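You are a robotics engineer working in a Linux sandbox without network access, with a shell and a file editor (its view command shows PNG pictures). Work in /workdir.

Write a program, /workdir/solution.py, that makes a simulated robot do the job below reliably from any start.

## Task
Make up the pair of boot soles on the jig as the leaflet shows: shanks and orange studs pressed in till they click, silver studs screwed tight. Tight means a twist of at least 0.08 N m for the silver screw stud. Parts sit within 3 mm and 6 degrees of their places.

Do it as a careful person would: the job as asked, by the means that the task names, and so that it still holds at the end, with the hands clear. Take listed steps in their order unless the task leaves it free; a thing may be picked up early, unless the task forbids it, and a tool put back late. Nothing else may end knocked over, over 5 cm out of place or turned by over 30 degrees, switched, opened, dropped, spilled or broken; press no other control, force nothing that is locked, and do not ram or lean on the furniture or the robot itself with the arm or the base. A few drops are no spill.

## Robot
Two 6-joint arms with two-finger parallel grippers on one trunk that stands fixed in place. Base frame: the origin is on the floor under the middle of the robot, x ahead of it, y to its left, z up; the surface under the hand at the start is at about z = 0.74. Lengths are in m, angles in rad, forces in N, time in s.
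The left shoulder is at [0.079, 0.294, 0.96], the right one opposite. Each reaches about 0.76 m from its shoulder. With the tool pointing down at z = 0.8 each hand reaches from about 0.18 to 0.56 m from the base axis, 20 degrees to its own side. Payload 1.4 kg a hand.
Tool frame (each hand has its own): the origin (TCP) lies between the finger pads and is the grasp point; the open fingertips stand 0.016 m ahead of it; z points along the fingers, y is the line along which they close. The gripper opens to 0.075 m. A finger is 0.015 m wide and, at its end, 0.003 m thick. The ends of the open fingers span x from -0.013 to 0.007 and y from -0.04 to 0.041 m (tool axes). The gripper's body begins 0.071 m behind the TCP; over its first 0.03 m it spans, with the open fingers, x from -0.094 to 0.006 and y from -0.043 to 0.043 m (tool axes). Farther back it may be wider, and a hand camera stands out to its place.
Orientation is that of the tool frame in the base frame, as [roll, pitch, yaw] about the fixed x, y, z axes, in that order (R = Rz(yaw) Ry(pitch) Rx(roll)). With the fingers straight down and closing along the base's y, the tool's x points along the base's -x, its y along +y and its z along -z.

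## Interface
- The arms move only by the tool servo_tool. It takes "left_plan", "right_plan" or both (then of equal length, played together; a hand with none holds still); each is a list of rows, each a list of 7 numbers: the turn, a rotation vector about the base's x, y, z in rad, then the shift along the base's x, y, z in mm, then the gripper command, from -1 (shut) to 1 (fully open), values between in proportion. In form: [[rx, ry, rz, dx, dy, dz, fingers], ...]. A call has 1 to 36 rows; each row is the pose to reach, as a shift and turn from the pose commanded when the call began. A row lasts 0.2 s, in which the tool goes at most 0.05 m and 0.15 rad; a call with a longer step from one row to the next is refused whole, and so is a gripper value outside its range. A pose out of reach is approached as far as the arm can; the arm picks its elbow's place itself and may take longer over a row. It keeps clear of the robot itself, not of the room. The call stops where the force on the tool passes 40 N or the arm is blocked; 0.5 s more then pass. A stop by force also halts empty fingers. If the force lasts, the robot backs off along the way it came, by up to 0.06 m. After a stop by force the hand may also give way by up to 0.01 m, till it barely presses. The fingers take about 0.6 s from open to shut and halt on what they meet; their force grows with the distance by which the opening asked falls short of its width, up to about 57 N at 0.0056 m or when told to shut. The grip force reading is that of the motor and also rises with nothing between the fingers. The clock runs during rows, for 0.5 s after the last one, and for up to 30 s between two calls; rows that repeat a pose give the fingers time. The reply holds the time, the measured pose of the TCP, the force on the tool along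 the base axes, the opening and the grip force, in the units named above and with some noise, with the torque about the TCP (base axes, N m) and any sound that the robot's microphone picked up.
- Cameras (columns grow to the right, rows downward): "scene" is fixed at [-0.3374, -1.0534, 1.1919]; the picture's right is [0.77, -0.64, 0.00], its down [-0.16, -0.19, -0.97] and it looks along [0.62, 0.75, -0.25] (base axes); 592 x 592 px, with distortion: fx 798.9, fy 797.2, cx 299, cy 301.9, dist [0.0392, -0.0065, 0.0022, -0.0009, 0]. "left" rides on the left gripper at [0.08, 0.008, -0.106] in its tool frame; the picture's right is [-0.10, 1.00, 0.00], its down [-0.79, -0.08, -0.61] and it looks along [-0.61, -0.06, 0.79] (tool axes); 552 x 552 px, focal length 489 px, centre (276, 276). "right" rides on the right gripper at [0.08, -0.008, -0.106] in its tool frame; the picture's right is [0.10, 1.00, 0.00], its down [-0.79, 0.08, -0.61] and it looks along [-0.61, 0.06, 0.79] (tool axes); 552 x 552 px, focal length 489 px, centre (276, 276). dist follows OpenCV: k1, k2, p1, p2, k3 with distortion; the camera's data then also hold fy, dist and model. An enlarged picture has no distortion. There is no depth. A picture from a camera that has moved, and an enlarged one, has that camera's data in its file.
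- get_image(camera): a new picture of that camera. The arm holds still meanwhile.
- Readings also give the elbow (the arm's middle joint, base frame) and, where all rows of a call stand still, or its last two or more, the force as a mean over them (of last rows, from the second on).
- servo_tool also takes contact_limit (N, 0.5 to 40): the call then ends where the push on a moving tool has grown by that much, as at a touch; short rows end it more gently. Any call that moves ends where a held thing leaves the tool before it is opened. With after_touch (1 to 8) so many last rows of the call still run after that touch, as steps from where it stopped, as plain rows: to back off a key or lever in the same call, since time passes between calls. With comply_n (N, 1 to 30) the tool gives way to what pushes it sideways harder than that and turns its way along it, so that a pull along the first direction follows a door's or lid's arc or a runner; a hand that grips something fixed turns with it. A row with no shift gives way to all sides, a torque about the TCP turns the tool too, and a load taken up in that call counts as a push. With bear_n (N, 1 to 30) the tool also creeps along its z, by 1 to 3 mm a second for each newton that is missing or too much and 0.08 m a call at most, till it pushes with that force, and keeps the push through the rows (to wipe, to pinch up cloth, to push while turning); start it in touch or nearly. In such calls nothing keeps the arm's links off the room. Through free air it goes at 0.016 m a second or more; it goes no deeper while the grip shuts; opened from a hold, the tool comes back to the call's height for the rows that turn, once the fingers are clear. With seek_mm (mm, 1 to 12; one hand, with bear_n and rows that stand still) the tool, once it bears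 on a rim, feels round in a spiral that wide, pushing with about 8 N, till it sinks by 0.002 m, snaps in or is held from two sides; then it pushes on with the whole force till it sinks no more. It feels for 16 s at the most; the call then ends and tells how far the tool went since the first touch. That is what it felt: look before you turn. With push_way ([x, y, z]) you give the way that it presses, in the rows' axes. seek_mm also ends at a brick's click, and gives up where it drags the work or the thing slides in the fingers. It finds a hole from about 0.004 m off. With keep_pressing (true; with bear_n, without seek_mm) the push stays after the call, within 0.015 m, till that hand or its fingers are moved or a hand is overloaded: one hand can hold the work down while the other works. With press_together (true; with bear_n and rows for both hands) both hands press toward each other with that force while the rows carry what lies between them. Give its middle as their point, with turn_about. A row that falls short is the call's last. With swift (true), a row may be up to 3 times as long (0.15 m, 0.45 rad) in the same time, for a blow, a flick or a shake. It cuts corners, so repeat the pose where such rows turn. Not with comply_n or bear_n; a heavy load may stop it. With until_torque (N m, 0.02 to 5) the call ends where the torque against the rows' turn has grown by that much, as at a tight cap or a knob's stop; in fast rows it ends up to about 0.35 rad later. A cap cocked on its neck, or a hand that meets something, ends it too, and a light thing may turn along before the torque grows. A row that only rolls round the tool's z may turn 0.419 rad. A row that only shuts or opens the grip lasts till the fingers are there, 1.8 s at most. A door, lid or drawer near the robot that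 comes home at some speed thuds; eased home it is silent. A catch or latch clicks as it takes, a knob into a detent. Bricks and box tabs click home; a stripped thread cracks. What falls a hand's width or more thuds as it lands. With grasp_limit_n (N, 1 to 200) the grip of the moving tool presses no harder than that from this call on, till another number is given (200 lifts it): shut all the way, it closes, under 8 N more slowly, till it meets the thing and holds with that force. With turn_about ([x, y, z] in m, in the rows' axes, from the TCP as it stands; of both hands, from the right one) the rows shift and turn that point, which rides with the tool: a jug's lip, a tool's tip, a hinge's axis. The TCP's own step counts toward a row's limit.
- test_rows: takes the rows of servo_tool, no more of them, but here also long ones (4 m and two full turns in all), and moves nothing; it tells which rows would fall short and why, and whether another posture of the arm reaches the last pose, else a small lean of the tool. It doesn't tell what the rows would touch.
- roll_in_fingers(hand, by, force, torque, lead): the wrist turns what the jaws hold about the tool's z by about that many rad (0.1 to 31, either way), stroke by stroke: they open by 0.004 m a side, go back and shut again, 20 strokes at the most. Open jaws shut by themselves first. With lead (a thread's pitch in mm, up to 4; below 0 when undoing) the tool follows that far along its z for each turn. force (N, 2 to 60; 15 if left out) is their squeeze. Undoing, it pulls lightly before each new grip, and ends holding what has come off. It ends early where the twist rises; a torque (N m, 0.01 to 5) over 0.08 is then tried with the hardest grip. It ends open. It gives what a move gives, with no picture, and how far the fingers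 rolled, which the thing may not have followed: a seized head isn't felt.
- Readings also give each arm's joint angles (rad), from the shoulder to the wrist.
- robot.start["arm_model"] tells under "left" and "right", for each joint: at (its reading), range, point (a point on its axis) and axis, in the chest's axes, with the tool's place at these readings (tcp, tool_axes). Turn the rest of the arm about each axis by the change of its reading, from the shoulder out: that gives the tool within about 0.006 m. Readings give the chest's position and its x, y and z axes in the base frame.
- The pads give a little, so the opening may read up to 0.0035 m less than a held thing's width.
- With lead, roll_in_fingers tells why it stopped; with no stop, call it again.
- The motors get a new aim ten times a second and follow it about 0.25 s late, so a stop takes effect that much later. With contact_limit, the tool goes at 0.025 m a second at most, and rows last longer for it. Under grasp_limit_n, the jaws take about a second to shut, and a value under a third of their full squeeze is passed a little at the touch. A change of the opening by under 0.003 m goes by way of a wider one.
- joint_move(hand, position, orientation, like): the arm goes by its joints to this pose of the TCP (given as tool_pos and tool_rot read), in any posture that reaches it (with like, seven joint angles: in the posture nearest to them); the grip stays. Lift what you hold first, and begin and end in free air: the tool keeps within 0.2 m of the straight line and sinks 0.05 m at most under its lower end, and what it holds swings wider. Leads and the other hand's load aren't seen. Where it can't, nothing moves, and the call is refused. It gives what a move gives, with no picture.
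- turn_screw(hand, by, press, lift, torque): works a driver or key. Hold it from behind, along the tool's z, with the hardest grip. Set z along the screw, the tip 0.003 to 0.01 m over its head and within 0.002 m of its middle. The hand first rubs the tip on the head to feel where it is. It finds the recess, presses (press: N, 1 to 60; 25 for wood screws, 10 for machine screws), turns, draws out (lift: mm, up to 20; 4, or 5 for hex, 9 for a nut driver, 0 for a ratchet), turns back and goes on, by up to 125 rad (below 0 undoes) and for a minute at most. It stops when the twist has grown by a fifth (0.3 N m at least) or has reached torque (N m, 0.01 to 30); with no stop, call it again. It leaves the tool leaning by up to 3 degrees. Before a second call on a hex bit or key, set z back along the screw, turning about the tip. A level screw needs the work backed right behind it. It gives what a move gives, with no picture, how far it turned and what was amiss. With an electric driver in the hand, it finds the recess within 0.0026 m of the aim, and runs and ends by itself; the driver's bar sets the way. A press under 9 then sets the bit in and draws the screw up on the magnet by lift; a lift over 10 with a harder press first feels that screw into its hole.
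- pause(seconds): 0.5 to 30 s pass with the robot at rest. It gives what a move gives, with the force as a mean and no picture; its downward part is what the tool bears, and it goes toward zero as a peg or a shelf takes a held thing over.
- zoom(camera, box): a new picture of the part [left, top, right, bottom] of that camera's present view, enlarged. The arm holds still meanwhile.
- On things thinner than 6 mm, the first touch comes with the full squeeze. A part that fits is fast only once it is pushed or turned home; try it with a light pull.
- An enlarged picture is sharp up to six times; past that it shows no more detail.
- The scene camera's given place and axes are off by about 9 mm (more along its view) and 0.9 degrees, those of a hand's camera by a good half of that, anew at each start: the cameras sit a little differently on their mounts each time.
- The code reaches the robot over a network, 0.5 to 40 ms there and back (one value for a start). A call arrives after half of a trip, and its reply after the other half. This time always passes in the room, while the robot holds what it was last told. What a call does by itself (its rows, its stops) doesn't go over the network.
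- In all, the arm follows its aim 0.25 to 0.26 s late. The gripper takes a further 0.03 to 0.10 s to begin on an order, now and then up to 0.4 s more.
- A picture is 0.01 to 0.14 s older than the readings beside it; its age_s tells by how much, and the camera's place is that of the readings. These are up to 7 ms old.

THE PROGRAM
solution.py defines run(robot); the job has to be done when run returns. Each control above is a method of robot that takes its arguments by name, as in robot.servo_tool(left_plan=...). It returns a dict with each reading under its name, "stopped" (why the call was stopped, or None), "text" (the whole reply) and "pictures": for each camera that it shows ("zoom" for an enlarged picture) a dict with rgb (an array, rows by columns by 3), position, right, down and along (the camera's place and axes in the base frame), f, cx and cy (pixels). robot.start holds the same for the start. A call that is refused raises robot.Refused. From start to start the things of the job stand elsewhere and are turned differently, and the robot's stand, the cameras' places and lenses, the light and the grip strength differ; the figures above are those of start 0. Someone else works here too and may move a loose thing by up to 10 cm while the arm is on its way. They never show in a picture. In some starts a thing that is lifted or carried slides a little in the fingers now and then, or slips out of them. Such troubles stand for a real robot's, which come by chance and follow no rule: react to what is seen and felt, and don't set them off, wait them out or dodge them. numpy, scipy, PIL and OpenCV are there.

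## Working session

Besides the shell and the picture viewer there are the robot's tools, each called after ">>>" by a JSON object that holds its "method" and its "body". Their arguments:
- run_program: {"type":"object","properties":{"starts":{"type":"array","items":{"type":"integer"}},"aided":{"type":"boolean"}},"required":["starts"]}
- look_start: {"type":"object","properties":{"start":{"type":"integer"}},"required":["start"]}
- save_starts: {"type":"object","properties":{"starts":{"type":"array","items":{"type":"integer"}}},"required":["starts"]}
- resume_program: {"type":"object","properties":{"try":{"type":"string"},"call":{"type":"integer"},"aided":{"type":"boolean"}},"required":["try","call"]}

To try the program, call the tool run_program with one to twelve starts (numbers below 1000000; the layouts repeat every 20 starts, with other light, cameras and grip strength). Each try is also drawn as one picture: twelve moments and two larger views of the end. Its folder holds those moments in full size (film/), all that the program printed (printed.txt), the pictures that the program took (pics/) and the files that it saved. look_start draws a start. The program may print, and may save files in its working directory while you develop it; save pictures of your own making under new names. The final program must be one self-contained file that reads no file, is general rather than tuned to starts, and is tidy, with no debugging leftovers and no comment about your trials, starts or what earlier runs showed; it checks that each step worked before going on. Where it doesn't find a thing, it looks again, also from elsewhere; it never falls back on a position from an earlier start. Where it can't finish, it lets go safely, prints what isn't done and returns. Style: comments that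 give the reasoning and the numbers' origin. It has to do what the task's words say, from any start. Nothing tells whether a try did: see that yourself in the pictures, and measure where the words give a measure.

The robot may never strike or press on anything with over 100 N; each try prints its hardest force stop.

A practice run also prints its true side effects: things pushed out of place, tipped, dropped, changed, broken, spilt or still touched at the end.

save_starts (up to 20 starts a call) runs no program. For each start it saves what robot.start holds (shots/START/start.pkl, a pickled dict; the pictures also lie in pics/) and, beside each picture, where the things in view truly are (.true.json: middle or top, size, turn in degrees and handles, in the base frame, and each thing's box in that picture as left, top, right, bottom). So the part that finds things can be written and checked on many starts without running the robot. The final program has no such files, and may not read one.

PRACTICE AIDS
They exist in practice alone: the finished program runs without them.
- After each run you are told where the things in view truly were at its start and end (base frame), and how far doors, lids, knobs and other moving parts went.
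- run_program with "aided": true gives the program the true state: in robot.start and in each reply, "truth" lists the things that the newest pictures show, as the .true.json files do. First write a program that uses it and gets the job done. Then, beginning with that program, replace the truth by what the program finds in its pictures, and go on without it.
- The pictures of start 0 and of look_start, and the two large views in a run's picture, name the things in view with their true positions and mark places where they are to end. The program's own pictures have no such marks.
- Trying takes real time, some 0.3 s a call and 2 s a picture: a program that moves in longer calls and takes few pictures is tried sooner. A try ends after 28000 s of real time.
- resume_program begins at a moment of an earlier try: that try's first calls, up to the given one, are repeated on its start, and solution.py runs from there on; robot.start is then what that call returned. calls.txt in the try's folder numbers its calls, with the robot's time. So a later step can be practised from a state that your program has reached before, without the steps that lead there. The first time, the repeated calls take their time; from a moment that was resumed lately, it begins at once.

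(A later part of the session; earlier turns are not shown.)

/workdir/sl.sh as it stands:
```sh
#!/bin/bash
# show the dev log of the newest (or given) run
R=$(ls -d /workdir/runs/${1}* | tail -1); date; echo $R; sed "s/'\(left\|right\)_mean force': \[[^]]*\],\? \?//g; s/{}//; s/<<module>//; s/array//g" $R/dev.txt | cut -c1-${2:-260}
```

>>> {"method": "run_program", "body": {"starts": [74,75,76,77,78,79,80,81,82,83,84,85]}}

```text
start 74: the program ran to its end; ended at 1339 s after 734 calls; force stops 0; side effects: none; picture: runs/034_start74/film.png
truly, at the start (base frame, m): left boot sole middle [0.575, 0.344, 0.757], turned -94.0 degrees; right boot sole middle [0.555, -0.442, 0.757], turned -90.0 degrees; yellow clamp bar middle [0.66, -0.328, 0.758], turned -92.0 degrees; black shank middle [0.611, 0.215, 0.754], turned -2.0 degrees; orange stud middle [0.515, 0.192, 0.756], turned -92.0 degrees; orange stud middle [0.517, 0.242, 0.756], turned -92.0 degrees; orange stud middle [0.56, 0.191, 0.756], turned -92.0 degrees; orange stud middle [0.561, 0.241, 0.756], turned -92.0 degrees; silver screw stud middle [0.47, 0.194, 0.757], turned -92.0 degrees; silver screw stud middle [0.472, 0.244, 0.757], turned -92.0 degrees; black shank middle [0.601, -0.316, 0.754], turned -2.0 degrees; orange stud middle [0.507, -0.287, 0.756], turned -92.0 degrees; orange stud middle [0.505, -0.337, 0.756], turned -92.0 degrees; orange stud middle [0.552, -0.289, 0.756], turned -92.0 degrees; orange stud middle [0.55, -0.339, 0.756], turned -92.0 degrees; silver screw stud middle [0.462, -0.285, 0.757], turned -92.0 degrees
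truly, at the end (base frame, m): left boot sole middle [0.567, 0.069, 0.756], turned -90.0 degrees; right boot sole middle [0.567, -0.039, 0.756], turned -90.0 degrees; yellow clamp bar middle [0.511, 0.015, 0.766], turned 90.0 degrees; black shank middle [0.561, 0.072, 0.762], turned 90.0 degrees; orange stud middle [0.659, 0.044, 0.764], turned -91.0 degrees; orange stud middle [0.66, 0.085, 0.764], turned -88.0 degrees; orange stud middle [0.613, 0.039, 0.764], turned -107.0 degrees; orange stud middle [0.614, 0.097, 0.764], turned -101.0 degrees; silver screw stud middle [0.468, 0.05, 0.766], turned -32.0 degrees; silver screw stud middle [0.469, 0.088, 0.766], turned -28.0 degrees; black shank middle [0.561, -0.042, 0.762], turned -91.0 degrees; orange stud middle [0.659, -0.057, 0.764], turned -88.0 degrees; orange stud middle [0.659, -0.016, 0.764], turned -44.0 degrees; orange stud middle [0.613, -0.069, 0.764], turned -82.0 degrees; orange stud middle [0.613, -0.011, 0.764], turned -53.0 degrees; silver screw stud middle [0.468, -0.058, 0.766], turned 31.0 degrees
Trying again: the clamp bar lay askew.
Trying again: the silver stud did not find its place.
Trying again: the thread of the silver stud did not take.
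Both soles are made up.

start 75: the program ran to its end; ended at 201 s after 90 calls; force stops 0; side effects: none; picture: runs/034_start75/film.png
truly, at the start (base frame, m): left boot sole middle [0.567, 0.343, 0.757], turned -92.0 degrees; right boot sole middle [0.546, -0.436, 0.757], turned -91.0 degrees; yellow clamp bar middle [0.652, -0.323, 0.758], turned -93.0 degrees; black shank middle [0.607, 0.215, 0.754], turned 0.0 degrees; orange stud middle [0.512, 0.19, 0.756], turned -90.0 degrees; orange stud middle [0.512, 0.24, 0.756], turned -90.0 degrees; orange stud middle [0.557, 0.19, 0.756], turned -90.0 degrees; orange stud middle [0.557, 0.24, 0.756], turned -90.0 degrees; silver screw stud middle [0.467, 0.19, 0.757], turned -90.0 degrees; silver screw stud middle [0.467, 0.24, 0.757], turned -90.0 degrees; black shank middle [0.592, -0.31, 0.754], turned -3.0 degrees; orange stud middle [0.499, -0.28, 0.756], turned -93.0 degrees; orange stud middle [0.496, -0.33, 0.756], turned -93.0 degrees; orange stud middle [0.543, -0.282, 0.756], turned -93.0 degrees; orange stud middle [0.541, -0.332, 0.756], turned -93.0 degrees; silver screw stud middle [0.454, -0.278, 0.757], turned -93.0 degrees
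truly, at the end (base frame, m): left boot sole middle [0.567, 0.343, 0.757], turned -92.0 degrees; right boot sole middle [0.546, -0.436, 0.757], turned -91.0 degrees; yellow clamp bar middle [0.652, -0.323, 0.758], turned -93.0 degrees; black shank middle [0.607, 0.215, 0.754], turned 0.0 degrees; orange stud middle [0.512, 0.19, 0.756], turned -90.0 degrees; orange stud middle [0.512, 0.24, 0.756], turned -90.0 degrees; orange stud middle [0.557, 0.19, 0.756], turned -90.0 degrees; orange stud middle [0.557, 0.24, 0.756], turned -90.0 degrees; silver screw stud middle [0.467, 0.19, 0.757], turned -90.0 degrees; silver screw stud middle [0.467, 0.24, 0.757], turned -90.0 degrees; black shank middle [0.592, -0.31, 0.754], turned -3.0 degrees; orange stud middle [0.499, -0.28, 0.756], turned -93.0 degrees; orange stud middle [0.496, -0.33, 0.756], turned -93.0 degrees; orange stud middle [0.543, -0.282, 0.756], turned -93.0 degrees; orange stud middle [0.541, -0.332, 0.756], turned -93.0 degrees; silver screw stud middle [0.454, -0.278, 0.757], turned -93.0 degrees
Trying again: the left camera did not make out its fingers.
Trying again: the left camera did not make out its fingers.
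Trying again: the left camera did not make out its fingers.
Trying again: the left camera did not make out its fingers.
Trying again: the left camera did not make out its fingers.
Trying again: the left camera did not make out its fingers.
Trying again: the left camera did not make out its fingers.
Stopped, because the left camera did not make out its fingers. Not done or not finished: right sole, left sole, the clamp bar, right shank, left shank, left orange studs, right orange studs, right silver studs, left silver studs

start 76: the program ran to its end; ended at 1189 s after 629 calls; force stops 0; side effects: none; picture: runs/034_start76/film.png
truly, at the start (base frame, m): left boot sole middle [0.58, 0.346, 0.757], turned -96.0 degrees; right boot sole middle [0.558, -0.44, 0.757], turned -85.0 degrees; yellow clamp bar middle [0.652, -0.317, 0.758], turned -87.0 degrees; black shank middle [0.612, 0.216, 0.754], turned -4.0 degrees; orange stud middle [0.515, 0.197, 0.756], turned -94.0 degrees; orange stud middle [0.518, 0.247, 0.756], turned -94.0 degrees; orange stud middle [0.56, 0.194, 0.756], turned -94.0 degrees; orange stud middle [0.563, 0.244, 0.756], turned -94.0 degrees; silver screw stud middle [0.47, 0.2, 0.757], turned -94.0 degrees; silver screw stud middle [0.474, 0.25, 0.757], turned -94.0 degrees; black shank middle [0.591, -0.31, 0.754], turned 3.0 degrees; orange stud middle [0.495, -0.29, 0.756], turned -87.0 degrees; orange stud middle [0.498, -0.34, 0.756], turned -87.0 degrees; orange stud middle [0.54, -0.288, 0.756], turned -87.0 degrees; orange stud middle [0.543, -0.338, 0.756], turned -87.0 degrees; silver screw stud middle [0.45, -0.292, 0.757], turned -87.0 degrees
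truly, at the end (base frame, m): left boot sole middle [0.567, 0.069, 0.756], turned -91.0 degrees; right boot sole middle [0.567, -0.039, 0.756], turned -91.0 degrees; yellow clamp bar middle [0.511, 0.015, 0.766], turned 90.0 degrees; black shank middle [0.561, 0.072, 0.762], turned 90.0 degrees; orange stud middle [0.659, 0.044, 0.764], turned -93.0 degrees; orange stud middle [0.659, 0.085, 0.764], turned -90.0 degrees; orange stud middle [0.613, 0.039, 0.764], turned -101.0 degrees; orange stud middle [0.613, 0.097, 0.764], turned -97.0 degrees; silver screw stud middle [0.468, 0.051, 0.766], turned -32.0 degrees; silver screw stud middle [0.468, 0.089, 0.766], turned -28.0 degrees; black shank middle [0.561, -0.042, 0.762], turned 89.0 degrees; orange stud middle [0.659, -0.016, 0.764], turned -44.0 degrees; orange stud middle [0.659, -0.057, 0.764], turned -48.0 degrees; orange stud middle [0.613, -0.011, 0.764], turned -53.0 degrees; orange stud middle [0.613, -0.069, 0.764], turned -58.0 degrees; silver screw stud middle [0.468, -0.057, 0.766], turned 31.0 degrees
Both soles are made up.

start 77: the program ran to its end; ended at 1176 s after 625 calls; force stops 0; side effects: none; picture: runs/034_start77/film.png
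truly, at the start (base frame, m): left boot sole middle [0.565, 0.374, 0.757], turned -84.0 degrees; right boot sole middle [0.581, -0.43, 0.757], turned -79.0 degrees; yellow clamp bar middle [0.662, -0.299, 0.758], turned -81.0 degrees; black shank middle [0.622, 0.253, 0.754], turned 8.0 degrees; orange stud middle [0.532, 0.215, 0.756], turned -82.0 degrees; orange stud middle [0.525, 0.265, 0.756], turned -82.0 degrees; orange stud middle [0.576, 0.221, 0.756], turned -82.0 degrees; orange stud middle [0.569, 0.271, 0.756], turned -82.0 degrees; silver screw stud middle [0.487, 0.209, 0.757], turned -82.0 degrees; silver screw stud middle [0.48, 0.258, 0.757], turned -82.0 degrees; black shank middle [0.601, -0.298, 0.754], turned 9.0 degrees; orange stud middle [0.504, -0.287, 0.756], turned -81.0 degrees; orange stud middle [0.511, -0.337, 0.756], turned -81.0 degrees; orange stud middle [0.548, -0.281, 0.756], turned -81.0 degrees; orange stud middle [0.556, -0.33, 0.756], turned -81.0 degrees; silver screw stud middle [0.459, -0.294, 0.757], turned -81.0 degrees
truly, at the end (base frame, m): left boot sole middle [0.567, 0.069, 0.756], turned -91.0 degrees; right boot sole middle [0.567, -0.039, 0.756], turned -91.0 degrees; yellow clamp bar middle [0.511, 0.015, 0.766], turned 90.0 degrees; black shank middle [0.561, 0.072, 0.762], turned 90.0 degrees; orange stud middle [0.659, 0.085, 0.764], turned -91.0 degrees; orange stud middle [0.659, 0.044, 0.764], turned -94.0 degrees; orange stud middle [0.613, 0.098, 0.764], turned -92.0 degrees; orange stud middle [0.613, 0.04, 0.764], turned -103.0 degrees; silver screw stud middle [0.468, 0.089, 0.766], turned -29.0 degrees; silver screw stud middle [0.468, 0.051, 0.766], turned -33.0 degrees; black shank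 middle [0.561, -0.042, 0.762], turned 89.0 degrees; orange stud middle [0.659, -0.016, 0.764], turned -45.0 degrees; orange stud middle [0.658, -0.057, 0.764], turned -48.0 degrees; orange stud middle [0.613, -0.01, 0.764], turned -50.0 degrees; orange stud middle [0.612, -0.068, 0.764], turned -55.0 degrees; silver screw stud middle [0.468, -0.019, 0.766], turned 33.0 degrees
Trying again: the clamp bar lay askew.
Both soles are made up.

start 78: the program ran to its end; ended at 1174 s after 632 calls; force stops 0; side effects: none; picture: runs/034_start78/film.png
truly, at the start (base frame, m): left boot sole middle [0.556, 0.366, 0.757], turned -86.0 degrees; right boot sole middle [0.561, -0.431, 0.757], turned -87.0 degrees; yellow clamp bar middle [0.659, -0.311, 0.758], turned -89.0 degrees; black shank middle [0.61, 0.243, 0.754], turned 6.0 degrees; orange stud middle [0.518, 0.208, 0.756], turned -84.0 degrees; orange stud middle [0.512, 0.258, 0.756], turned -84.0 degrees; orange stud middle [0.563, 0.213, 0.756], turned -84.0 degrees; orange stud middle [0.557, 0.263, 0.756], turned -84.0 degrees; silver screw stud middle [0.473, 0.203, 0.757], turned -84.0 degrees; silver screw stud middle [0.468, 0.253, 0.757], turned -84.0 degrees; black shank middle [0.599, -0.302, 0.754], turned 1.0 degrees; orange stud middle [0.503, -0.279, 0.756], turned -89.0 degrees; orange stud middle [0.504, -0.329, 0.756], turned -89.0 degrees; orange stud middle [0.548, -0.278, 0.756], turned -89.0 degrees; orange stud middle [0.549, -0.328, 0.756], turned -89.0 degrees; silver screw stud middle [0.458, -0.28, 0.757], turned -89.0 degrees
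truly, at the end (base frame, m): left boot sole middle [0.567, 0.069, 0.756], turned -91.0 degrees; right boot sole middle [0.567, -0.039, 0.756], turned -91.0 degrees; yellow clamp bar middle [0.511, 0.016, 0.766], turned 89.0 degrees; black shank middle [0.561, 0.072, 0.762], turned 89.0 degrees; orange stud middle [0.614, 0.097, 0.764], turned -92.0 degrees; silver screw stud middle [0.469, 0.089, 0.766], turned -29.0 degrees; silver screw stud middle [0.468, 0.051, 0.766], turned -35.0 degrees; black shank middle [0.561, -0.042, 0.762], turned 89.0 degrees; orange stud middle [0.659, -0.016, 0.764], turned -88.0 degrees; orange stud middle [0.658, -0.057, 0.764], turned -44.0 degrees; orange stud middle [0.613, -0.01, 0.764], turned -75.0 degrees; orange stud middle [0.612, -0.068, 0.764], turned -55.0 degrees; silver screw stud middle [0.468, -0.019, 0.766], turned 34.0 degrees; silver screw stud middle [0.467, -0.057, 0.766], turned 30.0 degrees; right sole board middle [0.56, -0.373, 0.746], turned -89.0 degrees; left sole board middle [0.562, 0.308, 0.746], turned -84.0 degrees
Trying again: the clamp bar lay askew.
Trying again: the right arm was stopped: stopped in row 9 (right hand): the held thing left the tool; the commanded pose is now the measured one.
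Both soles are made up.

start 79: the program ran to its end; ended at 547 s after 323 calls; force stops 0; side effects: none; picture: runs/034_start79/film.png
truly, at the start (base frame, m): left boot sole middle [0.556, 0.358, 0.757], turned -83.0 degrees; right boot sole middle [0.567, -0.438, 0.757], turned -85.0 degrees; yellow clamp bar middle [0.661, -0.315, 0.758], turned -87.0 degrees; black shank middle [0.616, 0.238, 0.754], turned 9.0 degrees; orange stud middle [0.526, 0.198, 0.756], turned -81.0 degrees; orange stud middle [0.518, 0.248, 0.756], turned -81.0 degrees; orange stud middle [0.57, 0.205, 0.756], turned -81.0 degrees; orange stud middle [0.562, 0.255, 0.756], turned -81.0 degrees; silver screw stud middle [0.481, 0.191, 0.757], turned -81.0 degrees; silver screw stud middle [0.474, 0.241, 0.757], turned -81.0 degrees; black shank middle [0.601, -0.308, 0.754], turned 3.0 degrees; orange stud middle [0.504, -0.288, 0.756], turned -87.0 degrees; orange stud middle [0.507, -0.338, 0.756], turned -87.0 degrees; orange stud middle [0.549, -0.286, 0.756], turned -87.0 degrees; orange stud middle [0.552, -0.335, 0.756], turned -87.0 degrees; silver screw stud middle [0.459, -0.29, 0.757], turned -87.0 degrees
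truly, at the end (base frame, m): left boot sole middle [0.567, 0.069, 0.756], turned -90.0 degrees; right boot sole middle [0.567, -0.039, 0.756], turned -90.0 degrees; black shank middle [0.561, 0.072, 0.762], turned 90.0 degrees; orange stud middle [0.659, 0.086, 0.764], turned -90.0 degrees; orange stud middle [0.613, 0.098, 0.764], turned -90.0 degrees; orange stud middle [0.613, 0.04, 0.764], turned -102.0 degrees; silver screw stud middle [0.481, 0.191, 0.757], turned -81.0 degrees; silver screw stud middle [0.474, 0.241, 0.757], turned -81.0 degrees; black shank middle [0.56, -0.042, 0.762], turned 89.0 degrees; orange stud middle [0.507, -0.338, 0.756], turned -87.0 degrees; orange stud middle [0.55, -0.285, 0.756], turned -87.0 degrees; orange stud middle [0.552, -0.335, 0.756], turned -87.0 degrees; silver screw stud middle [0.46, -0.29, 0.757], turned -87.0 degrees; silver screw stud middle [0.462, -0.34, 0.757], turned -87.0 degrees; left sole board middle [0.565, 0.301, 0.746], turned -81.0 degrees; right sole board middle [0.564, -0.38, 0.746], turned -87.0 degrees
Trying again: the clamp bar lay askew.
Trying again: the orange stud did not click.
Trying again: the orange stud did not click.
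Stopped, because the orange stud did not click. Not done or not finished: right orange studs, right silver studs, left silver studs

start 80: the program ran to its end; ended at 1101 s after 586 calls; force stops 0; side effects: none; picture: runs/034_start80/film.png
truly, at the start (base frame, m): left boot sole middle [0.575, 0.362, 0.757], turned -92.0 degrees; right boot sole middle [0.552, -0.437, 0.757], turned -84.0 degrees; yellow clamp bar middle [0.645, -0.313, 0.758], turned -86.0 degrees; black shank middle [0.616, 0.234, 0.754], turned 0.0 degrees; orange stud middle [0.521, 0.209, 0.756], turned -90.0 degrees; orange stud middle [0.52, 0.259, 0.756], turned -90.0 degrees; orange stud middle [0.566, 0.209, 0.756], turned -90.0 degrees; orange stud middle [0.565, 0.259, 0.756], turned -90.0 degrees; silver screw stud middle [0.476, 0.208, 0.757], turned -90.0 degrees; silver screw stud middle [0.475, 0.258, 0.757], turned -90.0 degrees; black shank middle [0.584, -0.306, 0.754], turned 4.0 degrees; orange stud middle [0.488, -0.288, 0.756], turned -86.0 degrees; orange stud middle [0.491, -0.337, 0.756], turned -86.0 degrees; orange stud middle [0.533, -0.285, 0.756], turned -86.0 degrees; orange stud middle [0.536, -0.335, 0.756], turned -86.0 degrees; silver screw stud middle [0.443, -0.29, 0.757], turned -86.0 degrees
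truly, at the end (base frame, m): left boot sole middle [0.567, 0.069, 0.756], turned -91.0 degrees; right boot sole middle [0.566, -0.039, 0.756], turned -91.0 degrees; yellow clamp bar middle [0.511, 0.016, 0.766], turned 90.0 degrees; black shank middle [0.561, 0.072, 0.762], turned 89.0 degrees; orange stud middle [0.66, 0.085, 0.764], turned -84.0 degrees; orange stud middle [0.659, 0.044, 0.764], turned -86.0 degrees; orange stud middle [0.614, 0.097, 0.764], turned -100.0 degrees; orange stud middle [0.613, 0.039, 0.764], turned -102.0 degrees; silver screw stud middle [0.469, 0.089, 0.766], turned -28.0 degrees; silver screw stud middle [0.468, 0.051, 0.766], turned -32.0 degrees; black shank middle [0.56, -0.042, 0.762], turned 89.0 degrees; orange stud middle [0.659, -0.016, 0.764], turned -42.0 degrees; orange stud middle [0.658, -0.057, 0.764], turned -47.0 degrees; orange stud middle [0.613, -0.011, 0.764], turned -53.0 degrees; orange stud middle [0.612, -0.069, 0.764], turned -57.0 degrees; silver screw stud middle [0.468, -0.019, 0.766], turned 35.0 degrees
Both soles are made up.

start 81: the program ran to its end; ended at 1174 s after 629 calls; force stops 0; side effects: none; picture: runs/034_start81/film.png
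truly, at the start (base frame, m): left boot sole middle [0.567, 0.364, 0.757], turned -86.0 degrees; right boot sole middle [0.543, -0.435, 0.757], turned -88.0 degrees; yellow clamp bar middle [0.643, -0.317, 0.758], turned -90.0 degrees; black shank middle [0.62, 0.24, 0.754], turned 6.0 degrees; orange stud middle [0.527, 0.206, 0.756], turned -84.0 degrees; orange stud middle [0.523, 0.256, 0.756], turned -84.0 degrees; orange stud middle [0.572, 0.211, 0.756], turned -84.0 degrees; orange stud middle [0.567, 0.26, 0.756], turned -84.0 degrees; silver screw stud middle [0.483, 0.202, 0.757], turned -84.0 degrees; silver screw stud middle [0.478, 0.251, 0.757], turned -84.0 degrees; black shank middle [0.583, -0.307, 0.754], turned 0.0 degrees; orange stud middle [0.488, -0.282, 0.756], turned -90.0 degrees; orange stud middle [0.488, -0.332, 0.756], turned -90.0 degrees; orange stud middle [0.533, -0.282, 0.756], turned -90.0 degrees; orange stud middle [0.533, -0.332, 0.756], turned -90.0 degrees; silver screw stud middle [0.443, -0.282, 0.757], turned -90.0 degrees
truly, at the end (base frame, m): left boot sole middle [0.567, 0.069, 0.756], turned -91.0 degrees; right boot sole middle [0.567, -0.039, 0.756], turned -91.0 degrees; yellow clamp bar middle [0.511, 0.015, 0.766], turned -90.0 degrees; black shank middle [0.561, 0.072, 0.762], turned 90.0 degrees; orange stud middle [0.614, 0.097, 0.764], turned -92.0 degrees; silver screw stud middle [0.469, 0.089, 0.766], turned -28.0 degrees; silver screw stud middle [0.468, 0.051, 0.766], turned -32.0 degrees; black shank middle [0.561, -0.042, 0.762], turned 89.0 degrees; orange stud middle [0.659, -0.016, 0.764], turned -89.0 degrees; orange stud middle [0.659, -0.057, 0.764], turned -44.0 degrees; orange stud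 middle [0.613, -0.011, 0.764], turned -74.0 degrees; orange stud middle [0.613, -0.069, 0.764], turned -56.0 degrees; right sole board middle [0.543, -0.377, 0.746], turned -90.0 degrees; left sole board middle [0.573, 0.306, 0.746], turned -84.0 degrees
Trying again: the clamp bar is no longer where it was seen.
Trying again: the clamp bar lay askew.
Trying again: the right arm refused a move: row 36 steps farther than a row can; nothing moved.
Both soles are made up.

start 82: the program ran to its end; ended at 1209 s after 645 calls; force stops 0; side effects: none; picture: runs/034_start82/film.png
truly, at the start (base frame, m): left boot sole middle [0.557, 0.375, 0.757], turned -85.0 degrees; right boot sole middle [0.561, -0.442, 0.757], turned -86.0 degrees; yellow clamp bar middle [0.658, -0.322, 0.758], turned -88.0 degrees; black shank middle [0.612, 0.253, 0.754], turned 7.0 degrees; orange stud middle [0.521, 0.217, 0.756], turned -83.0 degrees; orange stud middle [0.515, 0.266, 0.756], turned -83.0 degrees; orange stud middle [0.566, 0.222, 0.756], turned -83.0 degrees; orange stud middle [0.559, 0.272, 0.756], turned -83.0 degrees; silver screw stud middle [0.476, 0.211, 0.757], turned -83.0 degrees; silver screw stud middle [0.47, 0.261, 0.757], turned -83.0 degrees; black shank middle [0.598, -0.313, 0.754], turned 2.0 degrees; orange stud middle [0.502, -0.291, 0.756], turned -88.0 degrees; orange stud middle [0.504, -0.341, 0.756], turned -88.0 degrees; orange stud middle [0.547, -0.289, 0.756], turned -88.0 degrees; orange stud middle [0.549, -0.339, 0.756], turned -88.0 degrees; silver screw stud middle [0.458, -0.292, 0.757], turned -88.0 degrees
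truly, at the end (base frame, m): left boot sole middle [0.567, 0.069, 0.756], turned -90.0 degrees; right boot sole middle [0.567, -0.039, 0.756], turned -90.0 degrees; yellow clamp bar middle [0.511, 0.016, 0.766], turned 90.0 degrees; black shank middle [0.561, 0.072, 0.762], turned 90.0 degrees; orange stud middle [0.66, 0.085, 0.764], turned -85.0 degrees; orange stud middle [0.659, 0.044, 0.764], turned -87.0 degrees; orange stud middle [0.614, 0.098, 0.764], turned -98.0 degrees; silver screw stud middle [0.469, 0.089, 0.766], turned -28.0 degrees; silver screw stud middle [0.468, 0.051, 0.766], turned -32.0 degrees; black shank middle [0.561, -0.042, 0.762], turned 89.0 degrees; orange stud middle [0.659, -0.016, 0.764], turned -88.0 degrees; orange stud middle [0.658, -0.057, 0.764], turned -43.0 degrees; orange stud middle [0.613, -0.01, 0.764], turned -73.0 degrees; orange stud middle [0.612, -0.068, 0.764], turned -54.0 degrees; right sole board middle [0.56, -0.384, 0.746], turned -88.0 degrees; left sole board middle [0.564, 0.318, 0.746], turned -83.0 degrees
Trying again: the clamp bar lay askew.
Both soles are made up.

start 83: the program ran to its end; ended at 1162 s after 624 calls; force stops 0; side effects: none; picture: runs/034_start83/film.png
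truly, at the start (base frame, m): left boot sole middle [0.581, 0.353, 0.757], turned -97.0 degrees; right boot sole middle [0.567, -0.428, 0.757], turned -88.0 degrees; yellow clamp bar middle [0.667, -0.31, 0.758], turned -90.0 degrees; black shank middle [0.61, 0.222, 0.754], turned -5.0 degrees; orange stud middle [0.513, 0.205, 0.756], turned -95.0 degrees; orange stud middle [0.517, 0.255, 0.756], turned -95.0 degrees; orange stud middle [0.558, 0.201, 0.756], turned -95.0 degrees; orange stud middle [0.562, 0.251, 0.756], turned -95.0 degrees; silver screw stud middle [0.468, 0.209, 0.757], turned -95.0 degrees; silver screw stud middle [0.472, 0.259, 0.757], turned -95.0 degrees; black shank middle [0.607, -0.3, 0.754], turned 0.0 degrees; orange stud middle [0.512, -0.275, 0.756], turned -90.0 degrees; orange stud middle [0.512, -0.325, 0.756], turned -90.0 degrees; orange stud middle [0.557, -0.275, 0.756], turned -90.0 degrees; orange stud middle [0.557, -0.325, 0.756], turned -90.0 degrees; silver screw stud middle [0.467, -0.275, 0.757], turned -90.0 degrees
truly, at the end (base frame, m): left boot sole middle [0.567, 0.069, 0.756], turned -90.0 degrees; right boot sole middle [0.567, -0.039, 0.756], turned -91.0 degrees; yellow clamp bar middle [0.511, 0.016, 0.766], turned 90.0 degrees; black shank middle [0.561, 0.072, 0.762], turned 90.0 degrees; orange stud middle [0.659, 0.044, 0.764], turned -89.0 degrees; orange stud middle [0.614, 0.098, 0.764], turned -98.0 degrees; silver screw stud middle [0.468, 0.051, 0.766], turned -33.0 degrees; silver screw stud middle [0.468, 0.089, 0.766], turned -29.0 degrees; black shank middle [0.561, -0.042, 0.762], turned -91.0 degrees; orange stud middle [0.659, -0.016, 0.764], turned -89.0 degrees; orange stud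 middle [0.658, -0.057, 0.764], turned -44.0 degrees; orange stud middle [0.613, -0.01, 0.764], turned -75.0 degrees; orange stud middle [0.612, -0.068, 0.764], turned -56.0 degrees; silver screw stud middle [0.468, -0.019, 0.766], turned 33.0 degrees; silver screw stud middle [0.467, -0.057, 0.766], turned 30.0 degrees; right sole board middle [0.567, -0.37, 0.746], turned -90.0 degrees
Trying again: the clamp bar lay askew.
Both soles are made up.

start 84: the program ran to its end; ended at 1117 s after 613 calls; force stops 0; side effects: none; picture: runs/034_start84/film.png
truly, at the start (base frame, m): left boot sole middle [0.567, 0.343, 0.757], turned -92.0 degrees; right boot sole middle [0.558, -0.436, 0.757], turned -88.0 degrees; yellow clamp bar middle [0.658, -0.318, 0.758], turned -90.0 degrees; black shank middle [0.607, 0.215, 0.754], turned 0.0 degrees; orange stud middle [0.512, 0.19, 0.756], turned -90.0 degrees; orange stud middle [0.512, 0.24, 0.756], turned -90.0 degrees; orange stud middle [0.557, 0.19, 0.756], turned -90.0 degrees; orange stud middle [0.557, 0.24, 0.756], turned -90.0 degrees; silver screw stud middle [0.467, 0.19, 0.757], turned -90.0 degrees; silver screw stud middle [0.467, 0.24, 0.757], turned -90.0 degrees; black shank middle [0.598, -0.308, 0.754], turned 0.0 degrees; orange stud middle [0.503, -0.284, 0.756], turned -90.0 degrees; orange stud middle [0.503, -0.334, 0.756], turned -90.0 degrees; orange stud middle [0.548, -0.284, 0.756], turned -90.0 degrees; orange stud middle [0.548, -0.334, 0.756], turned -90.0 degrees; silver screw stud middle [0.458, -0.284, 0.757], turned -90.0 degrees
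truly, at the end (base frame, m): left boot sole middle [0.567, 0.069, 0.756], turned -90.0 degrees; right boot sole middle [0.567, -0.039, 0.756], turned -91.0 degrees; yellow clamp bar middle [0.511, 0.016, 0.766], turned 90.0 degrees; black shank middle [0.561, 0.072, 0.762], turned 90.0 degrees; orange stud middle [0.659, 0.085, 0.764], turned -86.0 degrees; orange stud middle [0.659, 0.044, 0.764], turned -89.0 degrees; orange stud middle [0.614, 0.097, 0.764], turned -99.0 degrees; orange stud middle [0.613, 0.039, 0.764], turned -104.0 degrees; silver screw stud middle [0.468, 0.051, 0.766], turned -32.0 degrees; silver screw stud middle [0.468, 0.089, 0.766], turned -29.0 degrees; black shank middle [0.561, -0.042, 0.762], turned 89.0 degrees; orange stud middle [0.66, -0.016, 0.764], turned -88.0 degrees; orange stud middle [0.659, -0.057, 0.764], turned -44.0 degrees; orange stud middle [0.614, -0.01, 0.764], turned -74.0 degrees; orange stud middle [0.613, -0.068, 0.764], turned -55.0 degrees; silver screw stud middle [0.469, -0.019, 0.766], turned 36.0 degrees
Trying again: the clamp bar lay askew.
Both soles are made up.

start 85: the program ran to its end; ended at 1123 s after 600 calls; force stops 0; side effects: none; picture: runs/034_start85/film.png
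truly, at the start (base frame, m): left boot sole middle [0.567, 0.343, 0.757], turned -92.0 degrees; right boot sole middle [0.555, -0.433, 0.757], turned -86.0 degrees; yellow clamp bar middle [0.651, -0.313, 0.758], turned -88.0 degrees; black shank middle [0.607, 0.215, 0.754], turned 0.0 degrees; orange stud middle [0.512, 0.19, 0.756], turned -90.0 degrees; orange stud middle [0.512, 0.24, 0.756], turned -90.0 degrees; orange stud middle [0.557, 0.19, 0.756], turned -90.0 degrees; orange stud middle [0.557, 0.24, 0.756], turned -90.0 degrees; silver screw stud middle [0.467, 0.19, 0.757], turned -90.0 degrees; silver screw stud middle [0.467, 0.24, 0.757], turned -90.0 degrees; black shank middle [0.591, -0.304, 0.754], turned 2.0 degrees; orange stud middle [0.495, -0.282, 0.756], turned -88.0 degrees; orange stud middle [0.497, -0.332, 0.756], turned -88.0 degrees; orange stud middle [0.54, -0.281, 0.756], turned -88.0 degrees; orange stud middle [0.542, -0.331, 0.756], turned -88.0 degrees; silver screw stud middle [0.45, -0.284, 0.757], turned -88.0 degrees
truly, at the end (base frame, m): left boot sole middle [0.567, 0.069, 0.756], turned -91.0 degrees; right boot sole middle [0.567, -0.039, 0.756], turned -91.0 degrees; yellow clamp bar middle [0.511, 0.016, 0.766], turned 90.0 degrees; black shank middle [0.561, 0.072, 0.762], turned 90.0 degrees; orange stud middle [0.659, 0.044, 0.764], turned -90.0 degrees; orange stud middle [0.614, 0.097, 0.764], turned -98.0 degrees; silver screw stud middle [0.469, 0.089, 0.766], turned -29.0 degrees; silver screw stud middle [0.468, 0.051, 0.766], turned -32.0 degrees; black shank middle [0.561, -0.042, 0.762], turned 89.0 degrees; orange stud middle [0.659, -0.016, 0.764], turned -88.0 degrees; orange stud middle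 [0.658, -0.057, 0.764], turned -54.0 degrees; orange stud middle [0.613, -0.011, 0.764], turned -73.0 degrees; orange stud middle [0.612, -0.069, 0.764], turned -53.0 degrees; silver screw stud middle [0.468, -0.019, 0.766], turned 35.0 degrees; silver screw stud middle [0.467, -0.057, 0.766], turned 31.0 degrees; right sole board middle [0.553, -0.375, 0.746], turned -88.0 degrees
Both soles are made up.
```

```bash
cd /workdir && python3 dev/ev.py 034 | cut -c1-200; grep -h "mount" runs/034_start75/dev.txt | head -14; echo; grep -h "   mount" runs/03[24]*/dev.txt | awk '{print $2}' | sort -n | awk '{a[NR]=$1} END{print NR, a[1], a[int(NR*0.1)], a[int(NR*.2)], a[int(NR*.3)], a[int(NR/2)], a[NR]}'
```

```text
034_start74 t=1339 DONE 
      [14 p147] 3+ aims 
      [14 p159] the silver stud did not find its place. 
      [14 p175] the thread of the silver stud did not take.
034_start75 t=201 not done 
      [survey p5] the left camera did not make out its fingers. 
      [survey p10] the left camera did not make out its fingers. 
      [survey p15] the left camera did not make out its fingers. 
      [survey p20] the left camera did not make out its fingers. 
      [survey p25] the left camera did not make out its fingers. 
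      [survey p30] the left camera did not make out its fingers. 
      [survey p35] the left camera did not make out its fingers. 
      [survey p40] Stopped, because the left camera did not make out its fingers. Not done or not finished: right sole, left sole
034_start76 t=1188 DONE 
      [6] push on top
034_start77 t=1175 DONE
034_start78 t=1173 DONE 
      [3 #90] stopped in row 9 (right hand): the held thing left the tool; t 
      [3 p34] the right arm was stopped: stopped in row 9 (right hand): the held thing left the tool; the commanded pose is 
034_start79 t=546 not done 
      [10 p106] 3+ aims 
      [10 #293] stopped in row 4 (right hand): the arm was blocked; the comman 
      [10] push on top 
      [10 p108] the orange stud did not click. 
      [10] push on top 
      [10 p108] the orange stud did not click. 
      [10] push on top 
      [10 p108] Stopped, because the orange stud did not click. Not done or not finished: right orange studs, right silver stu
034_start80 t=1100 DONE
034_start81 t=1174 DONE 
      [3 p28] see_loose 0.00/0 
      [3 p28] the clamp bar is no longer where it was seen. 
      [4 p40] the right arm refused a move: row 36 steps farther than a row can; nothing moved.
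034_start82 t=1208 DONE
034_start83 t=1161 DONE
034_start84 t=1116 DONE
034_start85 t=1123 DONE
   mount 0.51 [5.7 1.4 -6.6 -0.1 0.1 0.1 0.5]
   mount 0.54 [4.5 0.6 -4.5 -0.0 0.1 0.0 0.6]
   mount 0.53 [-0.4 -2.4 3.6 0.1 0.2 -0.1 1.0]
   mount 0.55 [4.1 0.3 -3.8 -0.0 0.1 0.0 0.7]
   mount 0.55 [2.5 -0.7 -1.1 0.0 0.2 -0.0 0.8]
   mount 0.5 [5.7 1.4 -6.7 -0.1 0.1 0.1 0.5]
   mount 0.52 [3.1 -0.2 -2.3 0.0 0.2 0.0 0.7]
   mount 0.54 [0.3 -1.9 2.2 0.1 0.2 -0.0 1.1]
   mount 0.57 [6.9 2.2 -8.9 -0.2 0.1 0.2 0.5]
   mount 0.54 [2.6 -0.6 -1.3 0.0 0.1 -0.0 0.8]
   mount 0.51 [5.7 1.3 -6.6 -0.1 0.1 0.1 0.6]
   mount 0.56 [6.2 1.8 -7.9 -0.2 0.1 0.2 0.7]
   mount 0.52 [-0.5 -2.4 3.9 0.1 0.2 -0.1 1.0]
   mount 0.56 [4.8 0.7 -4.7 0.0 0.1 -0.1 0.5]

270 0.5 0.55 0.95 0.97 0.98 1.0
```

```bash
cd /workdir && ./sl.sh 034_start79 250 | awk '/===== 10/{f=1} f' | grep -v "fits_on" | cut -c1-235 | head -80
```

```text
===== 10 right orange stud 14:09:53
   PLAN orange stud turn 342 shift 0 [47.0 0.0 0.0]
#256 t=435.9  right go<take<once  (16, ([208.5, 67.0, -154.1])) -> [490.1 -293.9 786.6] F [-1.5, 0.2, 1.1] M [0.04, 0.06, 0.06] w 0.0325 0.0   2.5s
#257 pic 92 right ['see_loose', 'take'] 1.2s
   fit see_loose share 0.90 n 57 x [-0.9 1.0 -1.8 0.0 0.0 -0.0 -0.6 0.0] doubt [1.5 0.2 0.5 0.3 0.3 2.0] T [518.3 -283.0 750.7] [0.0 0.0 -18.5]
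#258 t=438.4  right land<take<once  (9, ([7.6, 8.9, -22.4])) -> [497.8 -283.9 764.4] F [-1.8, -0.2, 1.4] M [0.02, 0.04, 0.03] w 0.0325 0.1   1.8s
   LAND lead [1.9 0.0 -0.6] [-0.0 -0.5 -0.3] off [0.0 1.2 0.2] [-0.2 0.0 -0.0]
#259 pic 93 right ['see_loose', 'take'] 1.1s
   fit see_loose share 0.86 n 56 x [0.5 0.3 -0.7 0.0 -0.0 -0.0 -0.6 0.0] doubt [1.7 0.1 0.3 0.3 0.3 2.0] T [518.9 -282.9 750.1] [0.0 -0.0 -18.5]
#260 t=439.6  right press<take<once  (3, ([-9.2, -0.6, -8.8])) -> [494.2 -284.4 760.0] F [-0.7, -0.7, 1.7] M [0.04, 0.04, 0.01] w 0.0325 0.0   1.7s
   PRESS (2,)  moved [-3.5 -0.4 -4.6] [-0.1 1.0 -0.0]
#261 pic 94 right ['see_loose', 'take'] 1.2s
   fit see_loose share 0.84 n 52 x [0.4 -0.5 -0.0 0.0 -0.0 0.1 -0.5 0.0] doubt [1.1 0.1 0.2 0.3 0.3 2.0] T [519.1 -283.6 749.8] [0.0 -0.0 -18.4]
#262 t=442.2  right land<settle<take  (10, ([10.2, -0.1, 6.3])) -> [499.3 -284.8 761.9] F [-0.7, 0.3, 0.8] M [-0.03, 0.03, 0.05] w 0.0325 0.0   2.6s
   LAND lead [1.5 -0.1 -0.7] [0.0 -0.5 -0.2] off [0.5 0.3 0.1] [-0.1 -0.0 -0.2]
#263 t=443.5  right jaws<take<once  (3, ([0.0, 0.0, 0.0])) -> [500.6 -284.6 762.1] F [-1.2, -0.4, 0.9] M [0.06, -0.01, 0.03] w 0.0133 53.2   1.8s
#264 t=448.1  right go<enter<once  (20, ([156.7, 258.0, 29.3])) -> [656.9 -31.5 792.9] F [-1.6, 0.0, 0.5] M [-0.06, 0.02, -0.02] w 0.0133 53.3   5.3s
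#265 pic 95 right ['see_work', 'enter'] 1.1s
   fit measure share 0.79 n 42 x [0.8 -0.5 -0.2 -0.1 0.0 -0.0 -0.8 -0.4] doubt [1.0 0.1 0.2 0.4 0.3 0.4] T [671.6 -22.7 780.6] [-0.2 0.0 25.4]
   fit see_jig share 0.88 n 241 x [-0.1 0.3 0.9 0.0 0.2 0.1 -0.0 0.4 0.1 -0.6] doubt [0.1 0.1 0.1 0.1 0.1 0.1] T [525.7 21.4 751.4] [0.2 -0.0 -0.0]
#266 t=450.5  right land<feel<enter  (9, ([1.7, 9.4, -11.8])) -> [659.0 -18.5 781.6] F [-0.6, -0.7, -0.3] M [-0.02, 0.03, 0.0] w 0.0133 52.6   3.1s
   LAND lead [1.2 2.1 -2.8] [0.2 -0.0 -0.1] off [1.8 3.1 0.6] [0.2 -0.3 0.2]
#267 t=451.9  right press<feel<enter  (4, ([-9.1, -4.3, -17.0])) -> [657.5 -18.6 774.7] F [0.2, -0.9, 0.4] M [0.02, 0.0, 0.0] w 0.0133 53.2   3.9s
   PRESS (2,)  moved [-1.3 0.5 -7.0] [0.0 0.5 -0.1]
#268 pic 96 right ['see_work', 'feel'] 1.1s
   fit measure share 0.78 n 28 x [0.4 0.2 -0.1 -0.0 0.1 -0.0 -0.8 0.1] doubt [1.1 0.1 0.2 0.4 0.3 0.4] T [671.6 -9.6 762.4] [0.5 0.1 25.6]
   fit see_jig share 0.81 n 205 x [0.0 -0.2 0.1 0.0 0.1 0.2 -0.0 0.5 0.1 -0.6] doubt [0.1 0.1 0.1 0.1 0.1 0.1] T [525.8 21.0 751.6] [0.2 0.0 0.1]
   MISS orange stud [[-2.8, 0.1, 2.2]] lean [0.2 0.2 -0.0] held [11.3 -0.4 17.1] tilt 47.6
#269 t=454.9  right land<enter<once  (12, ([20.2, 12.1, 13.5])) -> [670.4 -10.8 778.3] F [-5.4, -2.6, 1.9] M [-0.01, 0.01, 0.06] w 0.0133 52.8   5.9s
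   LAND lead [2.1 1.5 -3.0] [-0.6 1.4 -0.1] off [-1.5 0.9 0.3] [1.3 -2.3 0.0]
#270 pic 97 right ['see_work', 'enter'] 1.2s
   fit measure share 0.47 n 25 x [0.5 -0.3 0.4 -0.0 -0.0 0.0 -0.3 -0.9] doubt [1.1 0.1 0.3 0.4 0.3 0.4] T [674.0 -7.9 769.2] [1.0 -2.6 25.6]
   fit measure share 0.49 n 26 x [4.7 -0.1 -0.6 -0.0 0.0 0.0 -0.3 -0.6] doubt [2.8 0.2 0.7 0.4 0.3 0.4] T [677.7 -5.9 768.4] [1.0 -2.6 25.6]
   fit measure share 0.55 n 30 x [1.5 0.1 -0.4 0.0 0.0 -0.0 -0.4 -0.6] doubt [2.4 0.2 0.6 0.4 0.3 0.4] T [679.0 -5.1 768.1] [1.0 -2.6 25.6]
   fit measure share 1.00 n 56 x [11.5 0.6 -2.5 -3.3 4.9 -0.9 -0.8 -0.8] doubt [1.8 0.1 0.3 0.8 1.5 5.8] T [683.5 -2.4 766.9] [-3.3 1.5 24.6]
   fit measure share 1.00 n 50 x [2.2 0.2 -0.2 -0.1 0.4 0.1 -0.4 -0.6] doubt [2.1 0.2 0.2 0.8 1.5 5.9] T [685.5 -1.3 766.6] [-3.4 1.8 24.7]
   fit see_jig share 0.80 n 212 x [1.7 1.4 -0.2 0.0 -0.0 -0.1 -0.0 0.5 0.0 -0.7] doubt [0.1 0.1 0.1 0.0 0.1 0.1] T [527.4 22.5 751.4] [0.2 0.0 -0.0]
#271 t=457.7  right land<enter<once  (10, ([3.9, 0.8, -0.2])) -> [673.8 -9.2 778.5] F [-0.7, -0.6, 0.0] M [-0.02, 0.01, -0.03] w 0.0133 53.3   5.4s
   LAND lead [1.1 0.7 -3.1] [0.1 0.6 -0.2] off [1.7 1.3 0.3] [-1.0 1.3 0.0]
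#272 pic 98 right ['see_work', 'enter'] 1.0s
   fit measure share 0.58 n 32 x [0.5 0.1 0.4 0.0 -0.0 -0.0 0.2 -1.4] doubt [1.2 0.1 0.2 0.3 0.3 0.4] T [677.0 -5.4 769.6] [-0.5 1.4 25.5]
   fit measure share 0.96 n 55 x [12.3 0.9 -1.4 0.0 -0.0 0.0 -0.6 -0.8] doubt [1.9 0.2 0.2 0.3 0.3 0.4] T [687.3 0.5 767.4] [-0.5 1.5 25.5]
   fit measure share 1.00 n 55 x [1.6 0.1 -0.1 0.0 -0.0 -0.0 -0.3 -0.6] doubt [1.8 0.1 0.2 0.3 0.3 0.4] T [688.7 1.2 767.3] [-0.4 1.5 25.5]
   fit see_jig share 0.77 n 195 x [0.9 -1.2 0.4 0.0 -0.1 -0.1 -0.0 0.7 0.0 -0.7] doubt [0.1 0.1 0.1 0.0 0.0 0.1] T [528.4 21.4 751.7] [0.3 -0.0 -0.1]
#273 t=460.4  right land<enter<once  (10, ([0.5, -2.4, 0.2])) -> [674.5 -11.8 778.1] F [-2.2, -1.5, 0.1] M [-0.01, 0.02, 0.02] w 0.0133 52.9   3.6s
   LAND lead [0.5 0.6 -2.9] [0.3 0.3 -0.2] off [1.0 0.3 -0.4] [-0.5 0.6 0.0]
#274 pic 99 right ['see_work', 'enter'] 1.0s
   fit measure share 0.58 n 32 x [0.5 0.1 0.4 0.0 -0.0 -0.0 0.2 -1.4] doubt [1.2 0.1 0.2 0.3 0.3 0.4] T [677.9 -7.9 769.2] [-0.0 0.5 25.4]
   fit measure share 0.98 n 56 x [12.5 0.9 -1.4 0.0 0.0 0.0 -0.6 -0.8] doubt [1.9 0.2 0.2 0.3 0.3 0.4] T [688.4 -1.9 767.3] [-0.0 0.6 25.4]
   fit measure share 1.00 n 55 x [1.6 0.1 -0.1 0.0 0.0 -0.0 -0.3 -0.6] doubt [1.8 0.1 0.2 0.3 0.3 0.4] T [689.8 -1.2 767.2] [0.0 0.6 25.4]
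   fit see_jig share 0.79 n 191 x [-1.2 -0.0 0.0 0.0 0.0 0.1 -0.0 0.8 0.0 -0.7] doubt [0.1 0.1 0.1 0.0 0.1 0.1] T [527.2 21.3 751.8] [0.3 -0.0 -0.0]
#275 t=463.1  right land<enter<once  (10, ([-1.6, -0.3, 0.2])) -> [673.1 -12.2 780.4] F [-1.1, 0.5, -0.2] M [0.0, 0.0, -0.01] w 0.0133 52.8   2.9s
   LAND lead [0.2 0.6 -4.2] [0.3 0.2 -0.2] off [0.5 -0.1 2.1] [-0.0 0.1 0.0]
#276 pic 100 right ['see_work', 'enter'] 0.9s
   fit measure share 0.60 n 33 x [0.5 0.1 0.4 0.0 -0.0 -0.0 0.3 -1.4] doubt [1.2 0.1 0.2 0.3 0.3 0.4] T [676.7 -8.1 771.6] [0.3 -0.0 25.4]
   fit see_jig share 0.76 n 189 x [-1.1 -0.1 0.0 -0.0 0.0 0.1 -0.0 0.7 0.0 -0.7] doubt [0.1 0.1 0.1 0.0 0.1 0.1] T [526.1 21.1 751.8] [0.3 0.0 0.1]
#277 t=466.1  right press<enter<once  (12, ([-9.1, -4.3, -18.0])) -> [673.5 -11.9 776.5] F [0.5, 0.3, 2.5] M [-0.01, 0.04, -0.04] w 0.0133 52.6   8.0s
   PRESS (2,) {'stir': 1.5} moved [0.4 0.1 -3.8] [0.4 -0.4 -0.3]
#278 pic 101 right ['see_work', 'enter'] 1.0s
   fit see_jig share 0.73 n 152 x [-0.5 -0.7 -0.4 -0.0 0.2 -0.1 -0.0 0.7 0.0 -0.6] doubt [0.3 0.1 0.2 0.1 0.1 0.1] T [525.6 20.5 751.5] [0.3 0.2 0.0]
   MISS orange stud [[3.5, 0.1, 7.8]] lean [0.4 -0.5 -0.4] held [17.3 -1.0 6.0] tilt 53.6
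#279 t=468.9  right land<enter<once  (11, ([6.3, 3.6, 16.4])) -> [669.1 -13.7 777.5] F [-2.7, -0.1, 1.4] M [-0.02, 0.04, -0.03] w 0.0133 53.4   5.4s
   LAND lead [0.9 0.8 -3.9] [0.2 0.1 -0.0] off [-1.1 -0.2 -0.4] [0.2 0.1 -0.2]
#280 pic 102 right ['see_work', 'enter'] 1.2s
   fit measure share 0.60 n 33 x [0.4 0.1 -0.1 0.0 -0.0 -0.0 0.2 -1.4] doubt [1.2 0.1 0.2 0.3 0.3 0.4] T [672.7 -9.5 768.6] [0.6 -0.0 25.3]
   fit see_jig share 0.75 n 168 x [0.1 -0.3 -0.2 -0.0 0.0 0.0 -0.0 0.3 0.0 -0.6] doubt [0.2 0.1 0.1 0.1 0.1 0.1] T [526.2 20.8 751.7] [0.3 0.0 0.1]
#281 t=471.5  right land<enter<once  (10, ([0.7, 0.1, 0.1])) -> [672.7 -11.5 778.7] F [7.1, 2.6, -1.0] M [0.04, 0.07, 0.06] w 0.0134 53.3   4.7s
   LAND lead [-0.9 0.4 -4.5] [0.1 0.3 -0.0] off [2.9 0.6 1.0] [0.2 -0.3 0.0]
#282 pic 103 right ['see_work', 'enter'] 1.3s
   fit measure share 0.60 n 33 x [0.4 0.0 -0.0 0.0 -0.0 -0.0 0.3 -1.4] doubt [1.2 0.1 0.2 0.3 0.3 0.4] T [676.3 -7.4 769.9] [0.5 -0.4 25.6]
   fit see_jig share 0.73 n 172 x [-0.0 1.2 0.6 -0.1 -0.2 0.1 -0.0 0.6 0.0 -0.7] doubt [0.2 0.1 0.1 0.1 0.1 0.1] T [526.2 21.9 752.1] [0.2 -0.2 0.2]
#283 t=474.2  right land<enter<once  (10, ([-1.5, 0.3, 0.4])) -> [670.0 -13.1 778.1] F [-1.8, -1.2, 0.4] M [0.0, 0.01, -0.05] w 0.0134 53.4   3.7s
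   LAND lead [-0.5 1.0 -4.1] [0.0 0.1 -0.1] off [-0.6 -1.0 -0.7] [0.1 0.4 0.1]
#284 pic 104 right ['see_work', 'enter'] 1.1s
   fit measure share 0.60 n 33 x [0.4 0.0 -0.1 0.0 -0.0 -0.0 0.2 -1.4] doubt [1.2 0.1 0.2 0.3 0.3 0.4] T [673.6 -9.1 769.2] [0.4 0.1 25.7]
   fit see_jig share 0.75 n 170 x [-0.3 -0.5 -0.3 0.1 0.2 -0.0 -0.0 0.5 0.0 -0.6] doubt [0.2 0.1 0.1 0.1 0.1 0.1] T [525.9 21.4 752.0] [0.3 0.1 0.1]
#285 t=477.2  right press<enter<once  (12, ([-9.1, -4.4, -17.8])) -> [671.3 -12.1 776.6] F [-2.5, -1.1, 1.5] M [0.04, -0.03, -0.01] w 0.0134 53.0   9.8s
   PRESS (2,) {'stir': 1.5} moved [1.5 0.4 -1.4] [0.0 -0.7 -0.1]
#286 pic 105 right ['see_work', 'enter'] 1.6s
   fit see_jig share 0.70 n 150 x [-0.5 -0.5 -0.5 -0.0 0.2 -0.1 -0.0 0.3 0.0 -0.5] doubt [0.3 0.1 0.2 0.1 0.1 0.1] T [525.4 21.0 751.6] [0.3 0.2 0.0]
```

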